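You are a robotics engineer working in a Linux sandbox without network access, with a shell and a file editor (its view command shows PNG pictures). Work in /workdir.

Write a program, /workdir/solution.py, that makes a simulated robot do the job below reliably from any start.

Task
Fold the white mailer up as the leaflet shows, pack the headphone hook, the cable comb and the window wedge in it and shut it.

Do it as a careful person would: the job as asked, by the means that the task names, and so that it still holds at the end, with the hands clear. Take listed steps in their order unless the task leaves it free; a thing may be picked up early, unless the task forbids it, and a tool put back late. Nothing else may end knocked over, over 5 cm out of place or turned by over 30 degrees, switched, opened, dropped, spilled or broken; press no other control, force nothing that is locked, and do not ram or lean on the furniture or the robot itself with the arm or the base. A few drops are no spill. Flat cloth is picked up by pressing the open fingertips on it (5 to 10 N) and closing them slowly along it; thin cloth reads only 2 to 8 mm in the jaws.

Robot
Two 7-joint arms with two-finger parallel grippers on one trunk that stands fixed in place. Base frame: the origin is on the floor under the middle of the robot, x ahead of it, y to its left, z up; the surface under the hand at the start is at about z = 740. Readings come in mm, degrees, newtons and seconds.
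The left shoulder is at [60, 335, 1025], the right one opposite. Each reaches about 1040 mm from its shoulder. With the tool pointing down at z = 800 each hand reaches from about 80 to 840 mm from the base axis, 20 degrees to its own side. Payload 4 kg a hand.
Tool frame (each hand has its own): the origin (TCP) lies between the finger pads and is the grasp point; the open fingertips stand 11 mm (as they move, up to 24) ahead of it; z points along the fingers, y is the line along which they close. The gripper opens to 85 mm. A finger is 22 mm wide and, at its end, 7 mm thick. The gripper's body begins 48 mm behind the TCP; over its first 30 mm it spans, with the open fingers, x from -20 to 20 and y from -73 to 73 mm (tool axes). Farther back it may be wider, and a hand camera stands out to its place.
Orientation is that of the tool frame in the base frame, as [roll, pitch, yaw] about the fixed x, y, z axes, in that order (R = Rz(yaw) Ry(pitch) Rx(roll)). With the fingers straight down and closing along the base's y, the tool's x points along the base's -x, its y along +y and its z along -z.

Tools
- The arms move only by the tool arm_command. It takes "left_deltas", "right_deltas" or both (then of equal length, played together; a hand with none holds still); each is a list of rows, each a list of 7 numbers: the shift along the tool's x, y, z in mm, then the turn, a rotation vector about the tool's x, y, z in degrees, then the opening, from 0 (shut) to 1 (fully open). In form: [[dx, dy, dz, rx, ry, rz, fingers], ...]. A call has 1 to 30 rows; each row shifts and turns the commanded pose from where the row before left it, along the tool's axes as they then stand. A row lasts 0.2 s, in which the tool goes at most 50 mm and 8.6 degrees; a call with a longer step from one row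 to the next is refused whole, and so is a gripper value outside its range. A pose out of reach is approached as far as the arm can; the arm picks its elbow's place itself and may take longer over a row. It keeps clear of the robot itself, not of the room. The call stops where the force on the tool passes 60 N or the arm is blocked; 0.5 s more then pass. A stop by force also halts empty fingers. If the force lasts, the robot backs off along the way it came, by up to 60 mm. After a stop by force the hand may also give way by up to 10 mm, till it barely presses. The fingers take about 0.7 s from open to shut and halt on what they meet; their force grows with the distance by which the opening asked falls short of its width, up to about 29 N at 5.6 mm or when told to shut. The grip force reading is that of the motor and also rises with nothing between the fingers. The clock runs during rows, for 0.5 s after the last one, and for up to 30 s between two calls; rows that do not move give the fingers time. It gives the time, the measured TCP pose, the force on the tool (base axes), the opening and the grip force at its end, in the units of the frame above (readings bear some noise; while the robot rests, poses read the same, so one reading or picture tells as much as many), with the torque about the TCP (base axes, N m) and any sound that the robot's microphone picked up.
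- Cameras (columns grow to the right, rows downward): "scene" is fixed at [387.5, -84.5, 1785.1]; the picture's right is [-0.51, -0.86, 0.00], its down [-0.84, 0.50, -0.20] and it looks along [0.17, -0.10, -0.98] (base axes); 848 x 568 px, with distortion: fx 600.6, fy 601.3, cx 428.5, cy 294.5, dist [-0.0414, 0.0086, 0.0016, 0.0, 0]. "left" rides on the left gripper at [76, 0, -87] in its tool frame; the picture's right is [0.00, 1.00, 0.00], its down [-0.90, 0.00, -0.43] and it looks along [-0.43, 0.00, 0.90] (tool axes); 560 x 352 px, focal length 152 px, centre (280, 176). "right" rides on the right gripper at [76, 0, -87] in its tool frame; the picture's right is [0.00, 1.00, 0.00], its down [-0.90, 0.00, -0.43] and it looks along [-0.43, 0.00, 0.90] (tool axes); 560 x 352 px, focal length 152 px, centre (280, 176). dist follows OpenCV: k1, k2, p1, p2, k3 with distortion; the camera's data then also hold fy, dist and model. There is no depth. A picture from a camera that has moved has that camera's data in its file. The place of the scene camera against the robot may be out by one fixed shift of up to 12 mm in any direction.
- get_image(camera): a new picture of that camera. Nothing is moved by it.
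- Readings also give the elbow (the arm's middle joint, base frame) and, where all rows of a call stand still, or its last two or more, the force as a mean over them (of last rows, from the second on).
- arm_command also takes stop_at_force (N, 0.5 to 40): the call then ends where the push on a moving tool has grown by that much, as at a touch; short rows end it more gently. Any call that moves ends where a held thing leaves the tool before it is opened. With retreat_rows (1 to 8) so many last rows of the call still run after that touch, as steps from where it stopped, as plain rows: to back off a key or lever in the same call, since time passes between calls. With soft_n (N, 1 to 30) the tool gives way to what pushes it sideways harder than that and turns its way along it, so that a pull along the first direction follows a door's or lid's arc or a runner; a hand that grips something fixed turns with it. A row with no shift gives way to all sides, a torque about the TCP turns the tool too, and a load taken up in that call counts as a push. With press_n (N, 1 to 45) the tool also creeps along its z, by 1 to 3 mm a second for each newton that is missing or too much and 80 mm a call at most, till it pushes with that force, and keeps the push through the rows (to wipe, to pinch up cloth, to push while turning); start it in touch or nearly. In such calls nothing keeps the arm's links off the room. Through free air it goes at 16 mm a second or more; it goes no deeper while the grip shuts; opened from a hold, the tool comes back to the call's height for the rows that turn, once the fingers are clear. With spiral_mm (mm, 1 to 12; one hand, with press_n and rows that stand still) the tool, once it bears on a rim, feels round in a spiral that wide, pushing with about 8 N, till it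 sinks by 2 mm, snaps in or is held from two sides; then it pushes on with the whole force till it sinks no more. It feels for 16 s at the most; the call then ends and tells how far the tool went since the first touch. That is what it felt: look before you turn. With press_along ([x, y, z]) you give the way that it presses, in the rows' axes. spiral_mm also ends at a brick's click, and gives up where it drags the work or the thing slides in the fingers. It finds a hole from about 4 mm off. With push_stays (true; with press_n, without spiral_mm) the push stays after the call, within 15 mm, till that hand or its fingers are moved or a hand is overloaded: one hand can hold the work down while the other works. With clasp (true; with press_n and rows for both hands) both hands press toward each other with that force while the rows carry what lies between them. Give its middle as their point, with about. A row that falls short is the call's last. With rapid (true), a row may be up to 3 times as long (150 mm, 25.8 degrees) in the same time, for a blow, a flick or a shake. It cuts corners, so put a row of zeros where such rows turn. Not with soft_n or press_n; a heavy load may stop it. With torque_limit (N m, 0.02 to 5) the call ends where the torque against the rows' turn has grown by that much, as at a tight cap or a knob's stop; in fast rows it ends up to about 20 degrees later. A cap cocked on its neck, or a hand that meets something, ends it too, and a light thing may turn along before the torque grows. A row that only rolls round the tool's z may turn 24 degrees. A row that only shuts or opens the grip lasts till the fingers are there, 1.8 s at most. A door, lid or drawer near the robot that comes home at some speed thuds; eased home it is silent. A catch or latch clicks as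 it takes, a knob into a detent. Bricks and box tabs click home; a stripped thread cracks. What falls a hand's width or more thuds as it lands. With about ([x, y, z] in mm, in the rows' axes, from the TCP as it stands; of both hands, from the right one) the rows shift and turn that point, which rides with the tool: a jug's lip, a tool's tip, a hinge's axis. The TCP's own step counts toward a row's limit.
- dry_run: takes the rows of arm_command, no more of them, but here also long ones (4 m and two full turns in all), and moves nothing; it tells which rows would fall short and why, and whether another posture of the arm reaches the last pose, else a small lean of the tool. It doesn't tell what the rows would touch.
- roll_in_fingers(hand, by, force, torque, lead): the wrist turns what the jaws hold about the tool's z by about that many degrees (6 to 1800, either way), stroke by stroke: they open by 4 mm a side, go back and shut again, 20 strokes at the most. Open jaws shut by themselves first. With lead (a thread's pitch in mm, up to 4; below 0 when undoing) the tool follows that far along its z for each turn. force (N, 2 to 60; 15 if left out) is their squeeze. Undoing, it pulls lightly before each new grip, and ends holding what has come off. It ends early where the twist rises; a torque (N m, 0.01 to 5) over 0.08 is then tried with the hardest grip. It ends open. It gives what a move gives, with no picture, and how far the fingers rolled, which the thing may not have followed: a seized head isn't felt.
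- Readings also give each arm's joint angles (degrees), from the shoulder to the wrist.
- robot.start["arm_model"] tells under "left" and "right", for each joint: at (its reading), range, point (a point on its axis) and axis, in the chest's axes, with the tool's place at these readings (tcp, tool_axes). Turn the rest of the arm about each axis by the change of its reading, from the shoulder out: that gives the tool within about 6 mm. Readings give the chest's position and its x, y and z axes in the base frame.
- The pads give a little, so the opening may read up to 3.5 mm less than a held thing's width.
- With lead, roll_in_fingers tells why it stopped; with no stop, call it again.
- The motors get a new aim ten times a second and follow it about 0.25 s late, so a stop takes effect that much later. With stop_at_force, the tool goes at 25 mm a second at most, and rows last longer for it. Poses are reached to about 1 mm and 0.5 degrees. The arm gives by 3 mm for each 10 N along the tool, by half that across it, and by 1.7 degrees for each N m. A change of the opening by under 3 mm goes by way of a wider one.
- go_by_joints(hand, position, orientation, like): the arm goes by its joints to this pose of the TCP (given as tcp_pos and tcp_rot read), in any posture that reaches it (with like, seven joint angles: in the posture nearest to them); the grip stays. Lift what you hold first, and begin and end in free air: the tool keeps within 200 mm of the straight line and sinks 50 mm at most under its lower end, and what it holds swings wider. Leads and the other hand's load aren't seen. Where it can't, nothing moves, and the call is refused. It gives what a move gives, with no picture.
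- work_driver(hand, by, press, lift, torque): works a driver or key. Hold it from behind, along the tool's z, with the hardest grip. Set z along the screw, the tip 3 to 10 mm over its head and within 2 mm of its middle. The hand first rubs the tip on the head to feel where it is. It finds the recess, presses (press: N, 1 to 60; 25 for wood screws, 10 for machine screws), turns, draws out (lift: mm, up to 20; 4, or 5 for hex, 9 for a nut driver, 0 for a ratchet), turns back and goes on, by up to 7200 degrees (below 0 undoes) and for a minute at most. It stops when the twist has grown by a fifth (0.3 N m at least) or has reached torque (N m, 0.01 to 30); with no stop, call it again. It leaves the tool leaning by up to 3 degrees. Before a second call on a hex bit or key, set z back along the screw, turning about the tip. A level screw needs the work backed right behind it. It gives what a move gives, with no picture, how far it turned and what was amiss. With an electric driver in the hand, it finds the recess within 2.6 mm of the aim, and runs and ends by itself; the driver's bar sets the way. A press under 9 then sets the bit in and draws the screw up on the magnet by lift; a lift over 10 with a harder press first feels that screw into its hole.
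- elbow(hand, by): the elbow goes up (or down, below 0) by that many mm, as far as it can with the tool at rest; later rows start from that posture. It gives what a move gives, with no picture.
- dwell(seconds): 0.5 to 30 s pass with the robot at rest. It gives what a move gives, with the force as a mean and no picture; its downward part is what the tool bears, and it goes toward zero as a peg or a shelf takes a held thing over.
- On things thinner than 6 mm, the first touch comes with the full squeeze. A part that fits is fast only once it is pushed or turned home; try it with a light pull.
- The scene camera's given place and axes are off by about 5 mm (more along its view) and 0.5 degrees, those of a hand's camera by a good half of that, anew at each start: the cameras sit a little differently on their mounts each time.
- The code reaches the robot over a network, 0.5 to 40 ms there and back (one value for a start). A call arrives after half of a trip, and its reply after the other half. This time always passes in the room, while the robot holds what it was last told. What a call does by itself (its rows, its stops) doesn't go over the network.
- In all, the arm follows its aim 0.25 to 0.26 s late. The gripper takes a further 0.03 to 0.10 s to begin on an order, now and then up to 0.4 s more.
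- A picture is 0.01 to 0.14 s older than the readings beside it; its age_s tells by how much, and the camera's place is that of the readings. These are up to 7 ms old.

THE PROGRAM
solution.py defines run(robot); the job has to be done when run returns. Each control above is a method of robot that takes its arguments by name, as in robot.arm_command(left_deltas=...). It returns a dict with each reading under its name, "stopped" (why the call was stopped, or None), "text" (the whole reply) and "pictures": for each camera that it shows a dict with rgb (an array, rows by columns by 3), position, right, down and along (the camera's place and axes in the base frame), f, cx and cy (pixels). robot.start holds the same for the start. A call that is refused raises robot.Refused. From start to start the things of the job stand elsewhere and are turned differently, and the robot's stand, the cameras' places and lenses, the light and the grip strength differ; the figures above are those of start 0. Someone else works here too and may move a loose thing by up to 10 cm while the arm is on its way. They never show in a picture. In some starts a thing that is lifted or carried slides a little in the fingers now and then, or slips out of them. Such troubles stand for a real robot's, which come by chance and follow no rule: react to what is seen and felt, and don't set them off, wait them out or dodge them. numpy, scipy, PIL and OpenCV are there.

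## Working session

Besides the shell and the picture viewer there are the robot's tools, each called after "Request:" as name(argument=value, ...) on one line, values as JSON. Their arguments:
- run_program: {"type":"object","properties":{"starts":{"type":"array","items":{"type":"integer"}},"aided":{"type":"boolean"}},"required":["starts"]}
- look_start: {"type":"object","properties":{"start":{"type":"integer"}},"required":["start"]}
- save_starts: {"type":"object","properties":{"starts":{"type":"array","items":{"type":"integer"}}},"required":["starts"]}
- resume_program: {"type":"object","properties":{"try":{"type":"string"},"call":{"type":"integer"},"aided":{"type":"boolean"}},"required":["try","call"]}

Start 0 reads:
time_s: 0.0
left_tcp_pos: [523.7, 145.0, 1011.1]
left_tcp_rot: [180.0, 0.0, -180.0]
left_contact_force: [-0.4, 0.1, 0.1]
left_torque: [0.0, 0.01, -0.02]
left_gripper_width: 85.2
left_grasp_force: 0.0
left_joint angles: [-1.4, 33.1, -40.5, 75.7, 21.2, 78.7, 141.4]
left_elbow: [287.5, 342.3, 1378.2]
right_tcp_pos: [484.3, -398.5, 1023.4]
right_tcp_rot: [180.0, 0.1, -180.0]
right_contact_force: [0.2, -0.1, -0.5]
right_torque: [0.01, -0.02, 0.03]
right_gripper_width: 85.1
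right_grasp_force: 0.0
right_joint angles: [39.2, 34.9, 81.7, 90.9, -34.7, 84.4, -135.5]
right_elbow: [256.7, -183.4, 1365.9]
chest position: [0.1, 0.0, 1024.7]
chest axes: [[1.0, -0.0002, 0.0], [0.0002, 1.0, 0.0], [0.0, 0.0, 1.0]]
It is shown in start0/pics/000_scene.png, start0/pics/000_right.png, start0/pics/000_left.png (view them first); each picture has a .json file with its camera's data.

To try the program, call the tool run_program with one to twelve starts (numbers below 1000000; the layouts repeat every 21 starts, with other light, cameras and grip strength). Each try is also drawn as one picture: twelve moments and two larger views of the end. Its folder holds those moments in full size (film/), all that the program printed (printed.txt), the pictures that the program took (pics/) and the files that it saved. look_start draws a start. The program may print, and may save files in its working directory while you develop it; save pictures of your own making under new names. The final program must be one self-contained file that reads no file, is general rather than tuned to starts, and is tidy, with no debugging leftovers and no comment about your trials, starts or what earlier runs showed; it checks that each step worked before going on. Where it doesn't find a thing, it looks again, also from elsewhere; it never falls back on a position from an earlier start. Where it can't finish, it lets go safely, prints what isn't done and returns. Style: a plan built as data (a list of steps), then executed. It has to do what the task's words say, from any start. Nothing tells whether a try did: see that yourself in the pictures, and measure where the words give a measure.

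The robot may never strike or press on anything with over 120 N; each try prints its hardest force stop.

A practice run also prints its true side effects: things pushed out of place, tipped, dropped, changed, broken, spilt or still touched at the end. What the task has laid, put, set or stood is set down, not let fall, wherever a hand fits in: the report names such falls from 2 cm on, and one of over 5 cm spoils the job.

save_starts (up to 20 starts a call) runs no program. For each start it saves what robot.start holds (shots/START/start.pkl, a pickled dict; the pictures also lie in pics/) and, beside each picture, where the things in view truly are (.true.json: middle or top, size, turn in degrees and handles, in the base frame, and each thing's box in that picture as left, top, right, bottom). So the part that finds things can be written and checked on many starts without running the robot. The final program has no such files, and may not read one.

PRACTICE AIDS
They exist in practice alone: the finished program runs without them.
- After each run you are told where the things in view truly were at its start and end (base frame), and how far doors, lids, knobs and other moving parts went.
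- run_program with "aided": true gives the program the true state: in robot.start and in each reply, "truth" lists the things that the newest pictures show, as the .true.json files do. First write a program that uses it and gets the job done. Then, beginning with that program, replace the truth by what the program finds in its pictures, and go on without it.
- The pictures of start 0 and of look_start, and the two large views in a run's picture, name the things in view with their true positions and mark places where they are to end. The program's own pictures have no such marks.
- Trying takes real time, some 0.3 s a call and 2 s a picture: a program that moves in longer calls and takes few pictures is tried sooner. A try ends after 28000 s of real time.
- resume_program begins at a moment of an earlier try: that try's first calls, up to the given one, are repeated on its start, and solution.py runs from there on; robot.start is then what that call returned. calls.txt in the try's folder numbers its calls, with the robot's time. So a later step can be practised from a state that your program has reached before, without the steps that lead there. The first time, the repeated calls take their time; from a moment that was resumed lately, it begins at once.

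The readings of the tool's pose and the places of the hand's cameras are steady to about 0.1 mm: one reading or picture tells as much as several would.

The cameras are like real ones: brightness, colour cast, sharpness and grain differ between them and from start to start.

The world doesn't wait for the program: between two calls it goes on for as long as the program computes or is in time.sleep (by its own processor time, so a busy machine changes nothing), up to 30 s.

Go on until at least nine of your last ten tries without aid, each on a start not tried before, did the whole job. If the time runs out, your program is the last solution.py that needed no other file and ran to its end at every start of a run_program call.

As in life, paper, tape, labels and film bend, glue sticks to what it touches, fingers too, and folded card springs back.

```bash
cd /workdir; ls -laR . | head -50; cat start0/pics/*.json; nproc; free -g; python3 -V; pip list 2>/dev/null
```

```text
.:
total 16
drwxr-xr-x  4 agent agent 4096 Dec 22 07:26 .
drwxr-xr-x 22 root  root  4096 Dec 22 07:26 ..
drwxr-xr-x  2 agent agent 4096 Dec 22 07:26 pics
drwxr-xr-x  3 agent agent 4096 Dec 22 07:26 start0

./pics:
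total 8
drwxr-xr-x 2 agent agent 4096 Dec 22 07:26 .
drwxr-xr-x 4 agent agent 4096 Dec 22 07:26 ..

./start0:
total 12
drwxr-xr-x 3 agent agent 4096 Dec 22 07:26 .
drwxr-xr-x 4 agent agent 4096 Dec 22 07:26 ..
drwxr-xr-x 2 agent agent 4096 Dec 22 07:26 pics

./start0/pics:
total 1124
drwxr-xr-x 2 agent agent   4096 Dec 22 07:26 .
drwxr-xr-x 3 agent agent   4096 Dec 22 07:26 ..
-rw-r--r-- 1 agent agent    194 Jan  1  1970 000_left.json
-rw-r--r-- 1 agent agent 263263 Jan  1  1970 000_left.png
-rw-r--r-- 1 agent agent    195 Jan  1  1970 000_right.json
-rw-r--r-- 1 agent agent 259759 Jan  1  1970 000_right.png
-rw-r--r-- 1 agent agent    272 Jan  1  1970 000_scene.json
-rw-r--r-- 1 agent agent 598535 Jan  1  1970 000_scene.png
{"position": [447.6, 145.1, 1096.9], "right": [0.0028, 1.0, 0.0009], "down": [0.9026, -0.0029, 0.4305], "along": [0.4305, -0.0003, -0.9026], "f": 151.7, "cx": 280.0, "cy": 176.0, "age_s": 0.099}{"position": [407.9, -398.3, 1110.0], "right": [0.0022, 1.0, 0.0006], "down": [0.9021, -0.0023, 0.4315], "along": [0.4315, -0.0005, -0.9021], "f": 151.7, "cx": 280.0, "cy": 176.0, "age_s": 0.125}{"position": [387.5, -84.5, 1785.1], "right": [-0.5096, -0.8604, 0.0], "down": [-0.8435, 0.4996, -0.1971], "along": [0.1696, -0.1004, -0.9804], "f": 600.6, "cx": 428.5, "cy": 294.5, "fy": 601.3, "dist": [-0.0414, 0.0086, 0.0016, 0.0, 0], "model": "radial", "age_s": 0.108}2
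               total        used        free      shared  buff/cache   available
Mem:               3           0           3           0           0           3
Swap:              0           0           0
Python 3.13.15
```

View /workdir/start0/pics/000_scene.png

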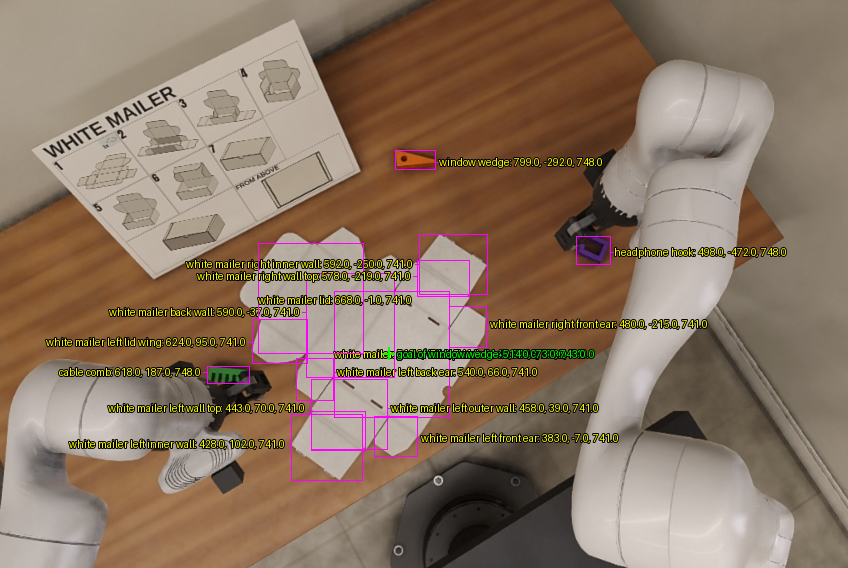

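View /workdir/start0/pics/000_right.png

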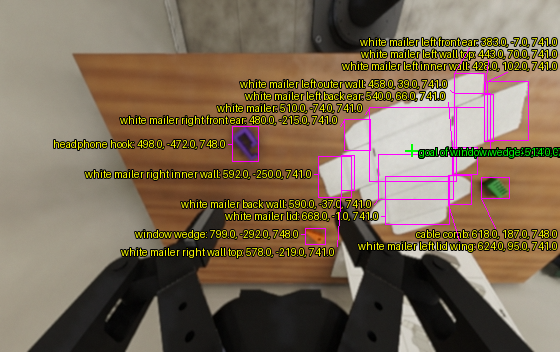

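View /workdir/start0/pics/000_left.png

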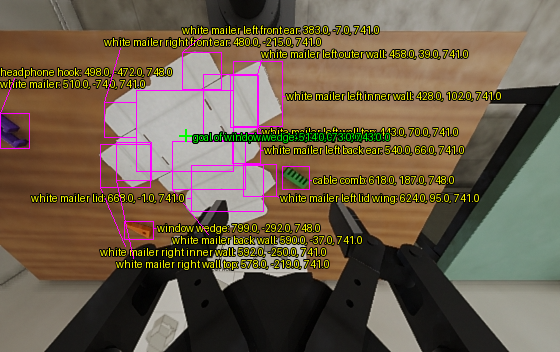

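Request:
save_starts(starts=[0,1,2,3,4,5,6,7,8,9,10,11,12,13,14,15,16,17,18,19])

```text
shots/0: start.pkl, pics/000_scene.true.json, pics/000_right.true.json, pics/000_left.true.json
shots/1: start.pkl, pics/000_scene.true.json, pics/000_right.true.json, pics/000_left.true.json
shots/2: start.pkl, pics/000_scene.true.json, pics/000_right.true.json, pics/000_left.true.json
shots/3: start.pkl, pics/000_scene.true.json, pics/000_right.true.json, pics/000_left.true.json
shots/4: start.pkl, pics/000_scene.true.json, pics/000_right.true.json, pics/000_left.true.json
shots/5: start.pkl, pics/000_scene.true.json, pics/000_right.true.json, pics/000_left.true.json
shots/6: start.pkl, pics/000_scene.true.json, pics/000_right.true.json, pics/000_left.true.json
shots/7: start.pkl, pics/000_scene.true.json, pics/000_right.true.json, pics/000_left.true.json
shots/8: start.pkl, pics/000_scene.true.json, pics/000_right.true.json, pics/000_left.true.json
shots/9: start.pkl, pics/000_scene.true.json, pics/000_right.true.json, pics/000_left.true.json
shots/10: start.pkl, pics/000_scene.true.json, pics/000_right.true.json, pics/000_left.true.json
shots/11: start.pkl, pics/000_scene.true.json, pics/000_right.true.json, pics/000_left.true.json
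shots/12: start.pkl, pics/000_scene.true.json, pics/000_right.true.json, pics/000_left.true.json
shots/13: start.pkl, pics/000_scene.true.json, pics/000_right.true.json, pics/000_left.true.json
shots/14: start.pkl, pics/000_scene.true.json, pics/000_right.true.json, pics/000_left.true.json
shots/15: start.pkl, pics/000_scene.true.json, pics/000_right.true.json, pics/000_left.true.json
shots/16: start.pkl, pics/000_scene.true.json, pics/000_right.true.json, pics/000_left.true.json
shots/17: start.pkl, pics/000_scene.true.json, pics/000_right.true.json, pics/000_left.true.json
shots/18: start.pkl, pics/000_scene.true.json, pics/000_right.true.json, pics/000_left.true.json
shots/19: start.pkl, pics/000_scene.true.json, pics/000_right.true.json, pics/000_left.true.json
```

```bash
cd /workdir; ls shots/0 shots/0/pics; python3 -c "
import json
d=json.load(open('shots/0/pics/000_scene.true.json'))
print(type(d))
for t in (d if isinstance(d,list) else d.items()): print(t)
"; python3 -c "
import pickle
d=pickle.load(open('/workdir/shots/0/start.pkl','rb'))
for k,v in d.items():
    if k!='pictures': print(k,':',v)
for k,v in d['pictures'].items(): print(k,{a:(b if a!='rgb' else b.shape) for a,b in v.items()})
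"
```

```text
shots/0:
pics
start.pkl

shots/0/pics:
000_left.json
000_left.png
000_left.true.json
000_right.json
000_right.png
000_right.true.json
000_scene.json
000_scene.png
000_scene.true.json
<class 'dict'>
('time_s', 0.0)
('things', [{'name': 'white mailer', 'centre': [510.0, -74.0, 741.0], 'size': [186.0, 113.0, 3.0], 'yaw': -65.0, 'tilt': 0, 'foot_top_z': [740.0, 743.0], 'box': [334, 291, 449, 417]}, {'name': 'headphone hook', 'centre': [498.0, -472.0, 748.0], 'size': [70.0, 40.0, 16.0], 'yaw': -146.0, 'tilt': 0, 'foot_top_z': [740.0, 756.0], 'box': [576, 236, 610, 264]}, {'name': 'white mailer inside', 'top': [514.0, -73.0, 743.0], 'size': [142.0, 86.0], 'yaw': -65.0}, {'name': 'cable comb', 'centre': [618.0, 187.0, 748.0], 'size': [68.0, 26.0, 16.0], 'yaw': 54.0, 'tilt': 0, 'foot_top_z': [740.0, 756.0], 'box': [207, 366, 249, 383]}, {'name': 'window wedge', 'centre': [799.0, -292.0, 748.0], 'size': [70.0, 32.0, 16.0], 'yaw': -115.0, 'tilt': 0, 'foot_top_z': [740.0, 756.0], 'box': [395, 150, 435, 169]}, {'name': 'white mailer left back ear', 'centre': [540.0, 66.0, 741.0], 'handles': [[529.0, 82.0, 741.0]], 'moves': 'turns', 'axis': [0.91, 0.42, 0.0], 'pivot': [553.0, 44.0, 741.0], 'now': 0.0, 'shut_open': [90.0, 0.0], 'box': [296, 358, 333, 400]}, {'name': 'white mailer left inner wall', 'centre': [428.0, 102.0, 741.0], 'handles': [[419.0, 123.0, 741.0]], 'moves': 'turns', 'axis': [0.91, 0.42, 0.0], 'pivot': [441.0, 73.0, 741.0], 'now': 0.0, 'shut_open': [90.0, 0.0], 'box': [291, 414, 362, 480]}, {'name': 'white mailer left wall top', 'centre': [443.0, 70.0, 741.0], 'moves': 'turns', 'axis': [0.91, 0.42, 0.0], 'pivot': [444.0, 67.0, 741.0], 'now': 0.0, 'shut_open': [90.0, 0.0], 'box': [311, 411, 365, 450]}, {'name': 'white mailer left lid wing', 'centre': [624.0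, 95.0, 741.0], 'handles': [[625.0, 120.0, 741.0]], 'moves': 'turns', 'axis': [0.91, 0.42, 0.0], 'pivot': [632.0, 73.0, 741.0], 'now': 0.0, 'shut_open': [90.0, 0.0], 'box': [252, 319, 307, 363]}, {'name': 'white mailer left outer wall', 'centre': [458.0, 39.0, 741.0], 'moves': 'turns', 'axis': [0.91, 0.42, 0.0], 'pivot': [471.0, 10.0, 741.0], 'now': -0.0, 'shut_open': [90.0, 0.0], 'box': [311, 379, 387, 449]}, {'name': 'white mailer back wall', 'centre': [590.0, -37.0, 741.0], 'moves': 'turns', 'axis': [0.42, -0.91, 0.0], 'pivot': [561.0, -51.0, 741.0], 'now': -0.0, 'shut_open': [90.0, 0.0], 'box': [306, 273, 394, 377]}, {'name': 'white mailer right inner wall', 'centre': [592.0, -250.0, 741.0], 'handles': [[602.0, -272.0, 741.0]], 'moves': 'turns', 'axis': [-0.91, -0.42, 0.0], 'pivot': [579.0, -222.0, 741.0], 'now': 0.0, 'shut_open': [90.0, 0.0], 'box': [419, 234, 487, 294]}, {'name': 'white mailer right front ear', 'centre': [480.0, -215.0, 741.0], 'handles': [[492.0, -231.0, 741.0]], 'moves': 'turns', 'axis': [-0.91, -0.42, 0.0], 'pivot': [468.0, -193.0, 741.0], 'now': -0.0, 'shut_open': [90.0, 0.0], 'box': [449, 306, 486, 347]}, {'name': 'white mailer lid', 'centre': [668.0, -1.0, 741.0], 'moves': 'turns', 'axis': [0.42, -0.91, 0.0], 'pivot': [619.0, -24.0, 741.0], 'now': -0.0, 'shut_open': [90.0, 0.0], 'box': [258, 243, 363, 353]}, {'name': 'white mailer left front ear', 'centre': [383.0, -7.0, 741.0], 'handles': [[379.0, 12.0, 741.0]], 'moves': 'turns', 'axis': [0.91, 0.42, 0.0], 'pivot': [392.0, -30.0, 741.0], 'now': -0.0, 'shut_open': [90.0, 0.0], 'box': [374, 416, 417, 456]}, {'name': 'white mailer right wall top', 'centre': [578.0, -219.0, 741.0], 'moves': 'turns', 'axis': [-0.91, -0.42, 0.0], 'pivot': [576.0, -216.0, 741.0], 'now': 0.0, 'shut_open': [90.0, 0.0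], 'box': [417, 260, 469, 296]}])
stopped : None
text : time_s: 0.0
left_tcp_pos: [523.7, 145.0, 1011.1]
left_tcp_rot: [180.0, 0.0, -180.0]
left_contact_force: [-0.4, 0.1, 0.1]
left_torque: [0.0, 0.01, -0.02]
left_gripper_width: 85.2
left_grasp_force: 0.0
left_joint angles: [-1.4, 33.1, -40.5, 75.7, 21.2, 78.7, 141.4]
left_elbow: [287.5, 342.3, 1378.2]
right_tcp_pos: [484.3, -398.5, 1023.4]
right_tcp_rot: [180.0, 0.1, -180.0]
right_contact_force: [0.2, -0.1, -0.5]
right_torque: [0.01, -0.02, 0.03]
right_gripper_width: 85.1
right_grasp_force: 0.0
right_joint angles: [39.2, 34.9, 81.7, 90.9, -34.7, 84.4, -135.5]
right_elbow: [256.7, -183.4, 1365.9]
chest position: [0.1, 0.0, 1024.7]
chest axes: [[1.0, -0.0002, 0.0], [0.0002, 1.0, 0.0], [0.0, 0.0, 1.0]]
time_s : 0.0
left_tcp_pos : [523.7, 145.0, 1011.1]
left_tcp_rot : [180.0, 0.0, -180.0]
left_contact_force : [-0.4, 0.1, 0.1]
left_torque : [0.0, 0.01, -0.02]
left_gripper_width : 85.2
left_grasp_force : 0.0
left_joint angles : [-1.4, 33.1, -40.5, 75.7, 21.2, 78.7, 141.4]
left_elbow : [287.5, 342.3, 1378.2]
right_tcp_pos : [484.3, -398.5, 1023.4]
right_tcp_rot : [180.0, 0.1, -180.0]
right_contact_force : [0.2, -0.1, -0.5]
right_torque : [0.01, -0.02, 0.03]
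right_gripper_width : 85.1
right_grasp_force : 0.0
right_joint angles : [39.2, 34.9, 81.7, 90.9, -34.7, 84.4, -135.5]
right_elbow : [256.7, -183.4, 1365.9]
chest position : [0.1, 0.0, 1024.7]
chest axes : [[1.0, -0.0002, 0.0], [0.0002, 1.0, 0.0], [0.0, 0.0, 1.0]]
arm_model : {'left': {'at': [-1.4, 33.11, -40.55, 75.7, 21.24, 78.73, 141.45], 'range': [[-175.0, 175.0], [-126.0, 126.0], [-175.0, 175.0], [2.0, 145.0], [-175.0, 175.0], [-117.0, 117.0], [-175.0, 175.0]], 'point': [[60.0, 330.0, -128.4], [59.9, 335.4, 0.0], [174.6, 344.5, 176.2], [286.2, 342.4, 354.7], [442.6, 210.0, 316.2], [523.7, 145.1, 295.6], [523.7, 145.0, 128.1]], 'axis': [[0.0, 0.0, -1.0], [-0.0244, 0.9997, 0.0], [0.5461, 0.0133, 0.8376], [0.5258, 0.7729, -0.3551], [0.7668, -0.6114, -0.1953], [0.6235, 0.7818, 0.0001], [0.0002, 0.0, -1.0]], 'slides': [False, False, False, False, False, False, False], 'tcp': [523.7, 145.0, -13.9], 'tool_axes': [[-1.0, 0.0003, -0.0002], [0.0003, 1.0, 0.0], [0.0002, 0.0, -1.0]]}, 'right': {'at': [39.21, 34.86, 81.72, 90.94, -34.67, 84.44, -135.47], 'range': [[-175.0, 175.0], [-126.0, 126.0], [-175.0, 175.0], [2.0, 145.0], [-175.0, 175.0], [-117.0, 117.0], [-175.0, 175.0]], 'point': [[60.0, -330.0, -128.4], [63.4, -334.2, 0.0], [160.6, -263.1, 172.6], [257.2, -183.1, 341.6], [408.6, -324.6, 318.1], [483.9, -398.4, 308.0], [484.2, -398.3, 140.5]], 'axis': [[0.0, 0.0, 1.0], [-0.6322, 0.7748, 0.0], [-0.4429, -0.3614, -0.8205], [0.5382, 0.6248, -0.5657], [-0.7098, 0.6979, 0.0957], [0.7012, 0.713, 0.0006], [-0.0014, 0.0004, 1.0]], 'slides': [False, False, False, False, False, False, False], 'tcp': [484.4, -398.4, -1.5], 'tool_axes': [[-1.0, -0.0002, -0.0013], [-0.0002, 1.0, -0.0004], [0.0014, -0.0004, -1.0]]}}
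scene {'position': array([ 387.5,  -84.5, 1785.1]), 'right': array([-0.5096, -0.8604,  0.    ]), 'down': array([-0.8435,  0.4996, -0.1971]), 'along': array([ 0.1696, -0.1004, -0.9804]), 'f': 600.6, 'cx': 428.5, 'cy': 294.5, 'fy': 601.3, 'dist': array([-0.0414,  0.0086,  0.0016,  0.    ,  0.    ]), 'model': 'radial', 'age_s': 0.108, 'rgb': (568, 848, 3)}
right {'position': array([ 407.9, -398.3, 1110. ]), 'right': array([2.2e-03, 1.0e+00, 6.0e-04]), 'down': array([ 0.9021, -0.0023,  0.4315]), 'along': array([ 4.315e-01, -5.000e-04, -9.021e-01]), 'f': 151.7, 'cx': 280.0, 'cy': 176.0, 'age_s': 0.125, 'rgb': (352, 560, 3)}
left {'position': array([ 447.6,  145.1, 1096.9]), 'right': array([2.8e-03, 1.0e+00, 9.0e-04]), 'down': array([ 0.9026, -0.0029,  0.4305]), 'along': array([ 4.305e-01, -3.000e-04, -9.026e-01]), 'f': 151.7, 'cx': 280.0, 'cy': 176.0, 'age_s': 0.099, 'rgb': (352, 560, 3)}
```

Request:
save_starts(starts=[20])

```text
shots/20: start.pkl, pics/000_scene.true.json, pics/000_right.true.json, pics/000_left.true.json
```

```bash
cd /workdir; mkdir -p tmp; python3 -c "
from PIL import Image
im=Image.open('shots/0/pics/000_scene.png')
im.crop((20,10,380,290)).resize((1440,1120),Image.LANCZOS).save('tmp/leaf0.png')
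im.crop((220,200,520,500)).resize((1200,1200),Image.LANCZOS).save('tmp/blank0.png')
ims=[Image.open(f'shots/{i}/pics/000_scene.png') for i in range(21)]
for k in range(2):
    W=Image.new('RGB',(3*636,4*426))
    for j,i in enumerate(range(12*k,min(21,12*k+12))):
        W.paste(ims[i].resize((636,426),Image.LANCZOS),((j%3)*636,(j//3)*426))
    W.save(f'tmp/all{k}.png')
"
python3 -c "
import json
for i in range(21):
    th={}
    for c in ['scene','left','right']:
        for t in json.load(open(f'/workdir/shots/{i}/pics/000_{c}.true.json'))['things']: th[t['name']]=t
    print(i, [(n,t.get('centre',t.get('top')),t['size'],t['yaw']) for n,t in th.items() if 'size' in t])
"
```

```text
0 [('white mailer', [510.0, -74.0, 741.0], [186.0, 113.0, 3.0], -65.0), ('headphone hook', [498.0, -472.0, 748.0], [70.0, 40.0, 16.0], -146.0), ('white mailer inside', [514.0, -73.0, 743.0], [142.0, 86.0], -65.0), ('cable comb', [618.0, 187.0, 748.0], [68.0, 26.0, 16.0], 54.0), ('window wedge', [799.0, -292.0, 748.0], [70.0, 32.0, 16.0], -115.0)]
1 [('white mailer', [551.0, 77.0, 741.0], [186.0, 113.0, 3.0], -78.0), ('headphone hook', [447.0, -199.0, 748.0], [70.0, 40.0, 16.0], 17.0), ('white mailer inside', [555.0, 78.0, 743.0], [142.0, 86.0], -78.0), ('cable comb', [655.0, 297.0, 748.0], [68.0, 26.0, 16.0], -34.0), ('window wedge', [651.0, -187.0, 748.0], [70.0, 32.0, 16.0], 119.0)]
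2 [('white mailer', [507.0, -36.0, 741.0], [186.0, 113.0, 3.0], -88.0), ('headphone hook', [770.0, -282.0, 748.0], [70.0, 40.0, 16.0], 11.0), ('white mailer inside', [511.0, -36.0, 743.0], [142.0, 86.0], -88.0), ('cable comb', [653.0, 182.0, 748.0], [68.0, 26.0, 16.0], 59.0), ('window wedge', [686.0, -258.0, 748.0], [70.0, 32.0, 16.0], -109.0)]
3 [('white mailer', [442.0, -50.0, 741.0], [186.0, 113.0, 3.0], -81.0), ('headphone hook', [517.0, -354.0, 748.0], [70.0, 40.0, 16.0], -140.0), ('white mailer inside', [446.0, -49.0, 743.0], [142.0, 86.0], -81.0), ('cable comb', [777.0, 229.0, 748.0], [68.0, 26.0, 16.0], 151.0), ('window wedge', [733.0, -222.0, 748.0], [70.0, 32.0, 16.0], -152.0)]
4 [('white mailer', [561.0, 2.0, 741.0], [186.0, 113.0, 3.0], -64.0), ('headphone hook', [889.0, -206.0, 748.0], [70.0, 40.0, 16.0], -48.0), ('white mailer inside', [564.0, 3.0, 743.0], [142.0, 86.0], -64.0), ('cable comb', [631.0, 307.0, 748.0], [68.0, 26.0, 16.0], 136.0), ('window wedge', [693.0, -263.0, 748.0], [70.0, 32.0, 16.0], -112.0)]
5 [('white mailer', [557.0, -41.0, 741.0], [186.0, 113.0, 3.0], -62.0), ('headphone hook', [557.0, -318.0, 748.0], [70.0, 40.0, 16.0], -71.0), ('white mailer inside', [561.0, -39.0, 743.0], [142.0, 86.0], -62.0), ('cable comb', [747.0, 212.0, 748.0], [68.0, 26.0, 16.0], -49.0), ('window wedge', [684.0, -424.0, 748.0], [70.0, 32.0, 16.0], -52.0)]
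6 [('white mailer', [472.0, -72.0, 741.0], [186.0, 113.0, 3.0], -72.0), ('headphone hook', [585.0, -369.0, 748.0], [70.0, 40.0, 16.0], -111.0), ('white mailer inside', [475.0, -71.0, 743.0], [142.0, 86.0], -72.0), ('cable comb', [480.0, 174.0, 748.0], [68.0, 26.0, 16.0], 112.0), ('window wedge', [695.0, -216.0, 748.0], [70.0, 32.0, 16.0], 77.0)]
7 [('white mailer', [556.0, -2.0, 741.0], [186.0, 113.0, 3.0], -102.0), ('headphone hook', [588.0, -302.0, 748.0], [70.0, 40.0, 16.0], 16.0), ('white mailer inside', [560.0, -3.0, 743.0], [142.0, 86.0], -102.0), ('cable comb', [584.0, 279.0, 748.0], [68.0, 26.0, 16.0], -111.0), ('window wedge', [688.0, -238.0, 748.0], [70.0, 32.0, 16.0], -16.0)]
8 [('white mailer', [634.0, 8.0, 741.0], [186.0, 113.0, 3.0], 74.0), ('headphone hook', [572.0, -291.0, 748.0], [70.0, 40.0, 16.0], -46.0), ('white mailer inside', [631.0, 9.0, 743.0], [142.0, 86.0], 74.0), ('cable comb', [572.0, 311.0, 748.0], [68.0, 26.0, 16.0], 18.0), ('window wedge', [713.0, -199.0, 748.0], [70.0, 32.0, 16.0], 47.0)]
9 [('white mailer', [506.0, 53.0, 741.0], [186.0, 113.0, 3.0], -90.0), ('headphone hook', [598.0, -248.0, 748.0], [70.0, 40.0, 16.0], 156.0), ('white mailer inside', [510.0, 53.0, 743.0], [142.0, 86.0], -90.0), ('cable comb', [725.0, 258.0, 748.0], [68.0, 26.0, 16.0], -5.0), ('window wedge', [635.0, -130.0, 748.0], [70.0, 32.0, 16.0], 28.0)]
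10 [('white mailer', [498.0, -157.0, 741.0], [186.0, 113.0, 3.0], -75.0), ('headphone hook', [715.0, -377.0, 748.0], [70.0, 40.0, 16.0], -25.0), ('white mailer inside', [502.0, -156.0, 743.0], [142.0, 86.0], -75.0), ('cable comb', [672.0, 113.0, 748.0], [68.0, 26.0, 16.0], 21.0), ('window wedge', [787.0, -270.0, 748.0], [70.0, 32.0, 16.0], -8.0)]
11 [('white mailer', [584.0, -64.0, 741.0], [186.0, 113.0, 3.0], -64.0), ('headphone hook', [798.0, -350.0, 748.0], [70.0, 40.0, 16.0], 21.0), ('white mailer inside', [587.0, -62.0, 743.0], [142.0, 86.0], -64.0), ('cable comb', [782.0, 189.0, 748.0], [68.0, 26.0, 16.0], -16.0), ('window wedge', [802.0, -248.0, 748.0], [70.0, 32.0, 16.0], 69.0)]
12 [('white mailer', [428.0, -5.0, 741.0], [186.0, 113.0, 3.0], -81.0), ('headphone hook', [621.0, -182.0, 748.0], [70.0, 40.0, 16.0], 178.0), ('white mailer inside', [432.0, -4.0, 743.0], [142.0, 86.0], -81.0), ('cable comb', [664.0, 193.0, 748.0], [68.0, 26.0, 16.0], -92.0), ('window wedge', [427.0, -323.0, 748.0], [70.0, 32.0, 16.0], 177.0)]
13 [('white mailer', [495.0, 50.0, 741.0], [186.0, 113.0, 3.0], -108.0), ('headphone hook', [774.0, -230.0, 748.0], [70.0, 40.0, 16.0], -90.0), ('white mailer inside', [498.0, 49.0, 743.0], [142.0, 86.0], -108.0), ('cable comb', [756.0, 283.0, 748.0], [68.0, 26.0, 16.0], -49.0), ('window wedge', [570.0, -171.0, 748.0], [70.0, 32.0, 16.0], -160.0)]
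14 [('white mailer', [574.0, -22.0, 741.0], [186.0, 113.0, 3.0], -93.0), ('headphone hook', [887.0, -226.0, 748.0], [70.0, 40.0, 16.0], 110.0), ('white mailer inside', [578.0, -23.0, 743.0], [142.0, 86.0], -93.0), ('cable comb', [852.0, 176.0, 748.0], [68.0, 26.0, 16.0], -141.0), ('window wedge', [709.0, -256.0, 748.0], [70.0, 32.0, 16.0], -105.0)]
15 [('white mailer', [564.0, -50.0, 741.0], [186.0, 113.0, 3.0], -69.0), ('headphone hook', [837.0, -325.0, 748.0], [70.0, 40.0, 16.0], -39.0), ('white mailer inside', [568.0, -48.0, 743.0], [142.0, 86.0], -69.0), ('cable comb', [806.0, 175.0, 748.0], [68.0, 26.0, 16.0], 60.0), ('window wedge', [775.0, -232.0, 748.0], [70.0, 32.0, 16.0], 33.0)]
16 [('white mailer', [553.0, 5.0, 741.0], [186.0, 113.0, 3.0], -92.0), ('headphone hook', [752.0, -206.0, 748.0], [70.0, 40.0, 16.0], -44.0), ('white mailer inside', [557.0, 5.0, 743.0], [142.0, 86.0], -92.0), ('cable comb', [785.0, 262.0, 748.0], [68.0, 26.0, 16.0], -1.0), ('window wedge', [653.0, -333.0, 748.0], [70.0, 32.0, 16.0], 82.0)]
17 [('white mailer', [576.0, -19.0, 741.0], [186.0, 113.0, 3.0], -107.0), ('headphone hook', [632.0, -395.0, 748.0], [70.0, 40.0, 16.0], -97.0), ('white mailer inside', [580.0, -20.0, 743.0], [142.0, 86.0], -107.0), ('cable comb', [601.0, 286.0, 748.0], [68.0, 26.0, 16.0], 123.0), ('window wedge', [856.0, -304.0, 748.0], [70.0, 32.0, 16.0], 117.0)]
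18 [('white mailer', [492.0, 4.0, 741.0], [186.0, 113.0, 3.0], -85.0), ('headphone hook', [601.0, -299.0, 748.0], [70.0, 40.0, 16.0], 107.0), ('white mailer inside', [496.0, 4.0, 743.0], [142.0, 86.0], -85.0), ('cable comb', [636.0, 273.0, 748.0], [68.0, 26.0, 16.0], -154.0), ('window wedge', [779.0, -191.0, 748.0], [70.0, 32.0, 16.0], -167.0)]
19 [('white mailer', [447.0, 56.0, 741.0], [186.0, 113.0, 3.0], -86.0), ('headphone hook', [611.0, -168.0, 748.0], [70.0, 40.0, 16.0], -150.0), ('white mailer inside', [451.0, 56.0, 743.0], [142.0, 86.0], -86.0), ('cable comb', [625.0, 294.0, 748.0], [68.0, 26.0, 16.0], 46.0), ('window wedge', [744.0, -267.0, 748.0], [70.0, 32.0, 16.0], -122.0)]
20 [('white mailer', [552.0, -50.0, 741.0], [186.0, 113.0, 3.0], -63.0), ('headphone hook', [721.0, -305.0, 748.0], [70.0, 40.0, 16.0], 22.0), ('white mailer inside', [556.0, -48.0, 743.0], [142.0, 86.0], -63.0), ('cable comb', [716.0, 305.0, 748.0], [68.0, 26.0, 16.0], 111.0), ('window wedge', [765.0, -163.0, 748.0], [70.0, 32.0, 16.0], 166.0)]
```

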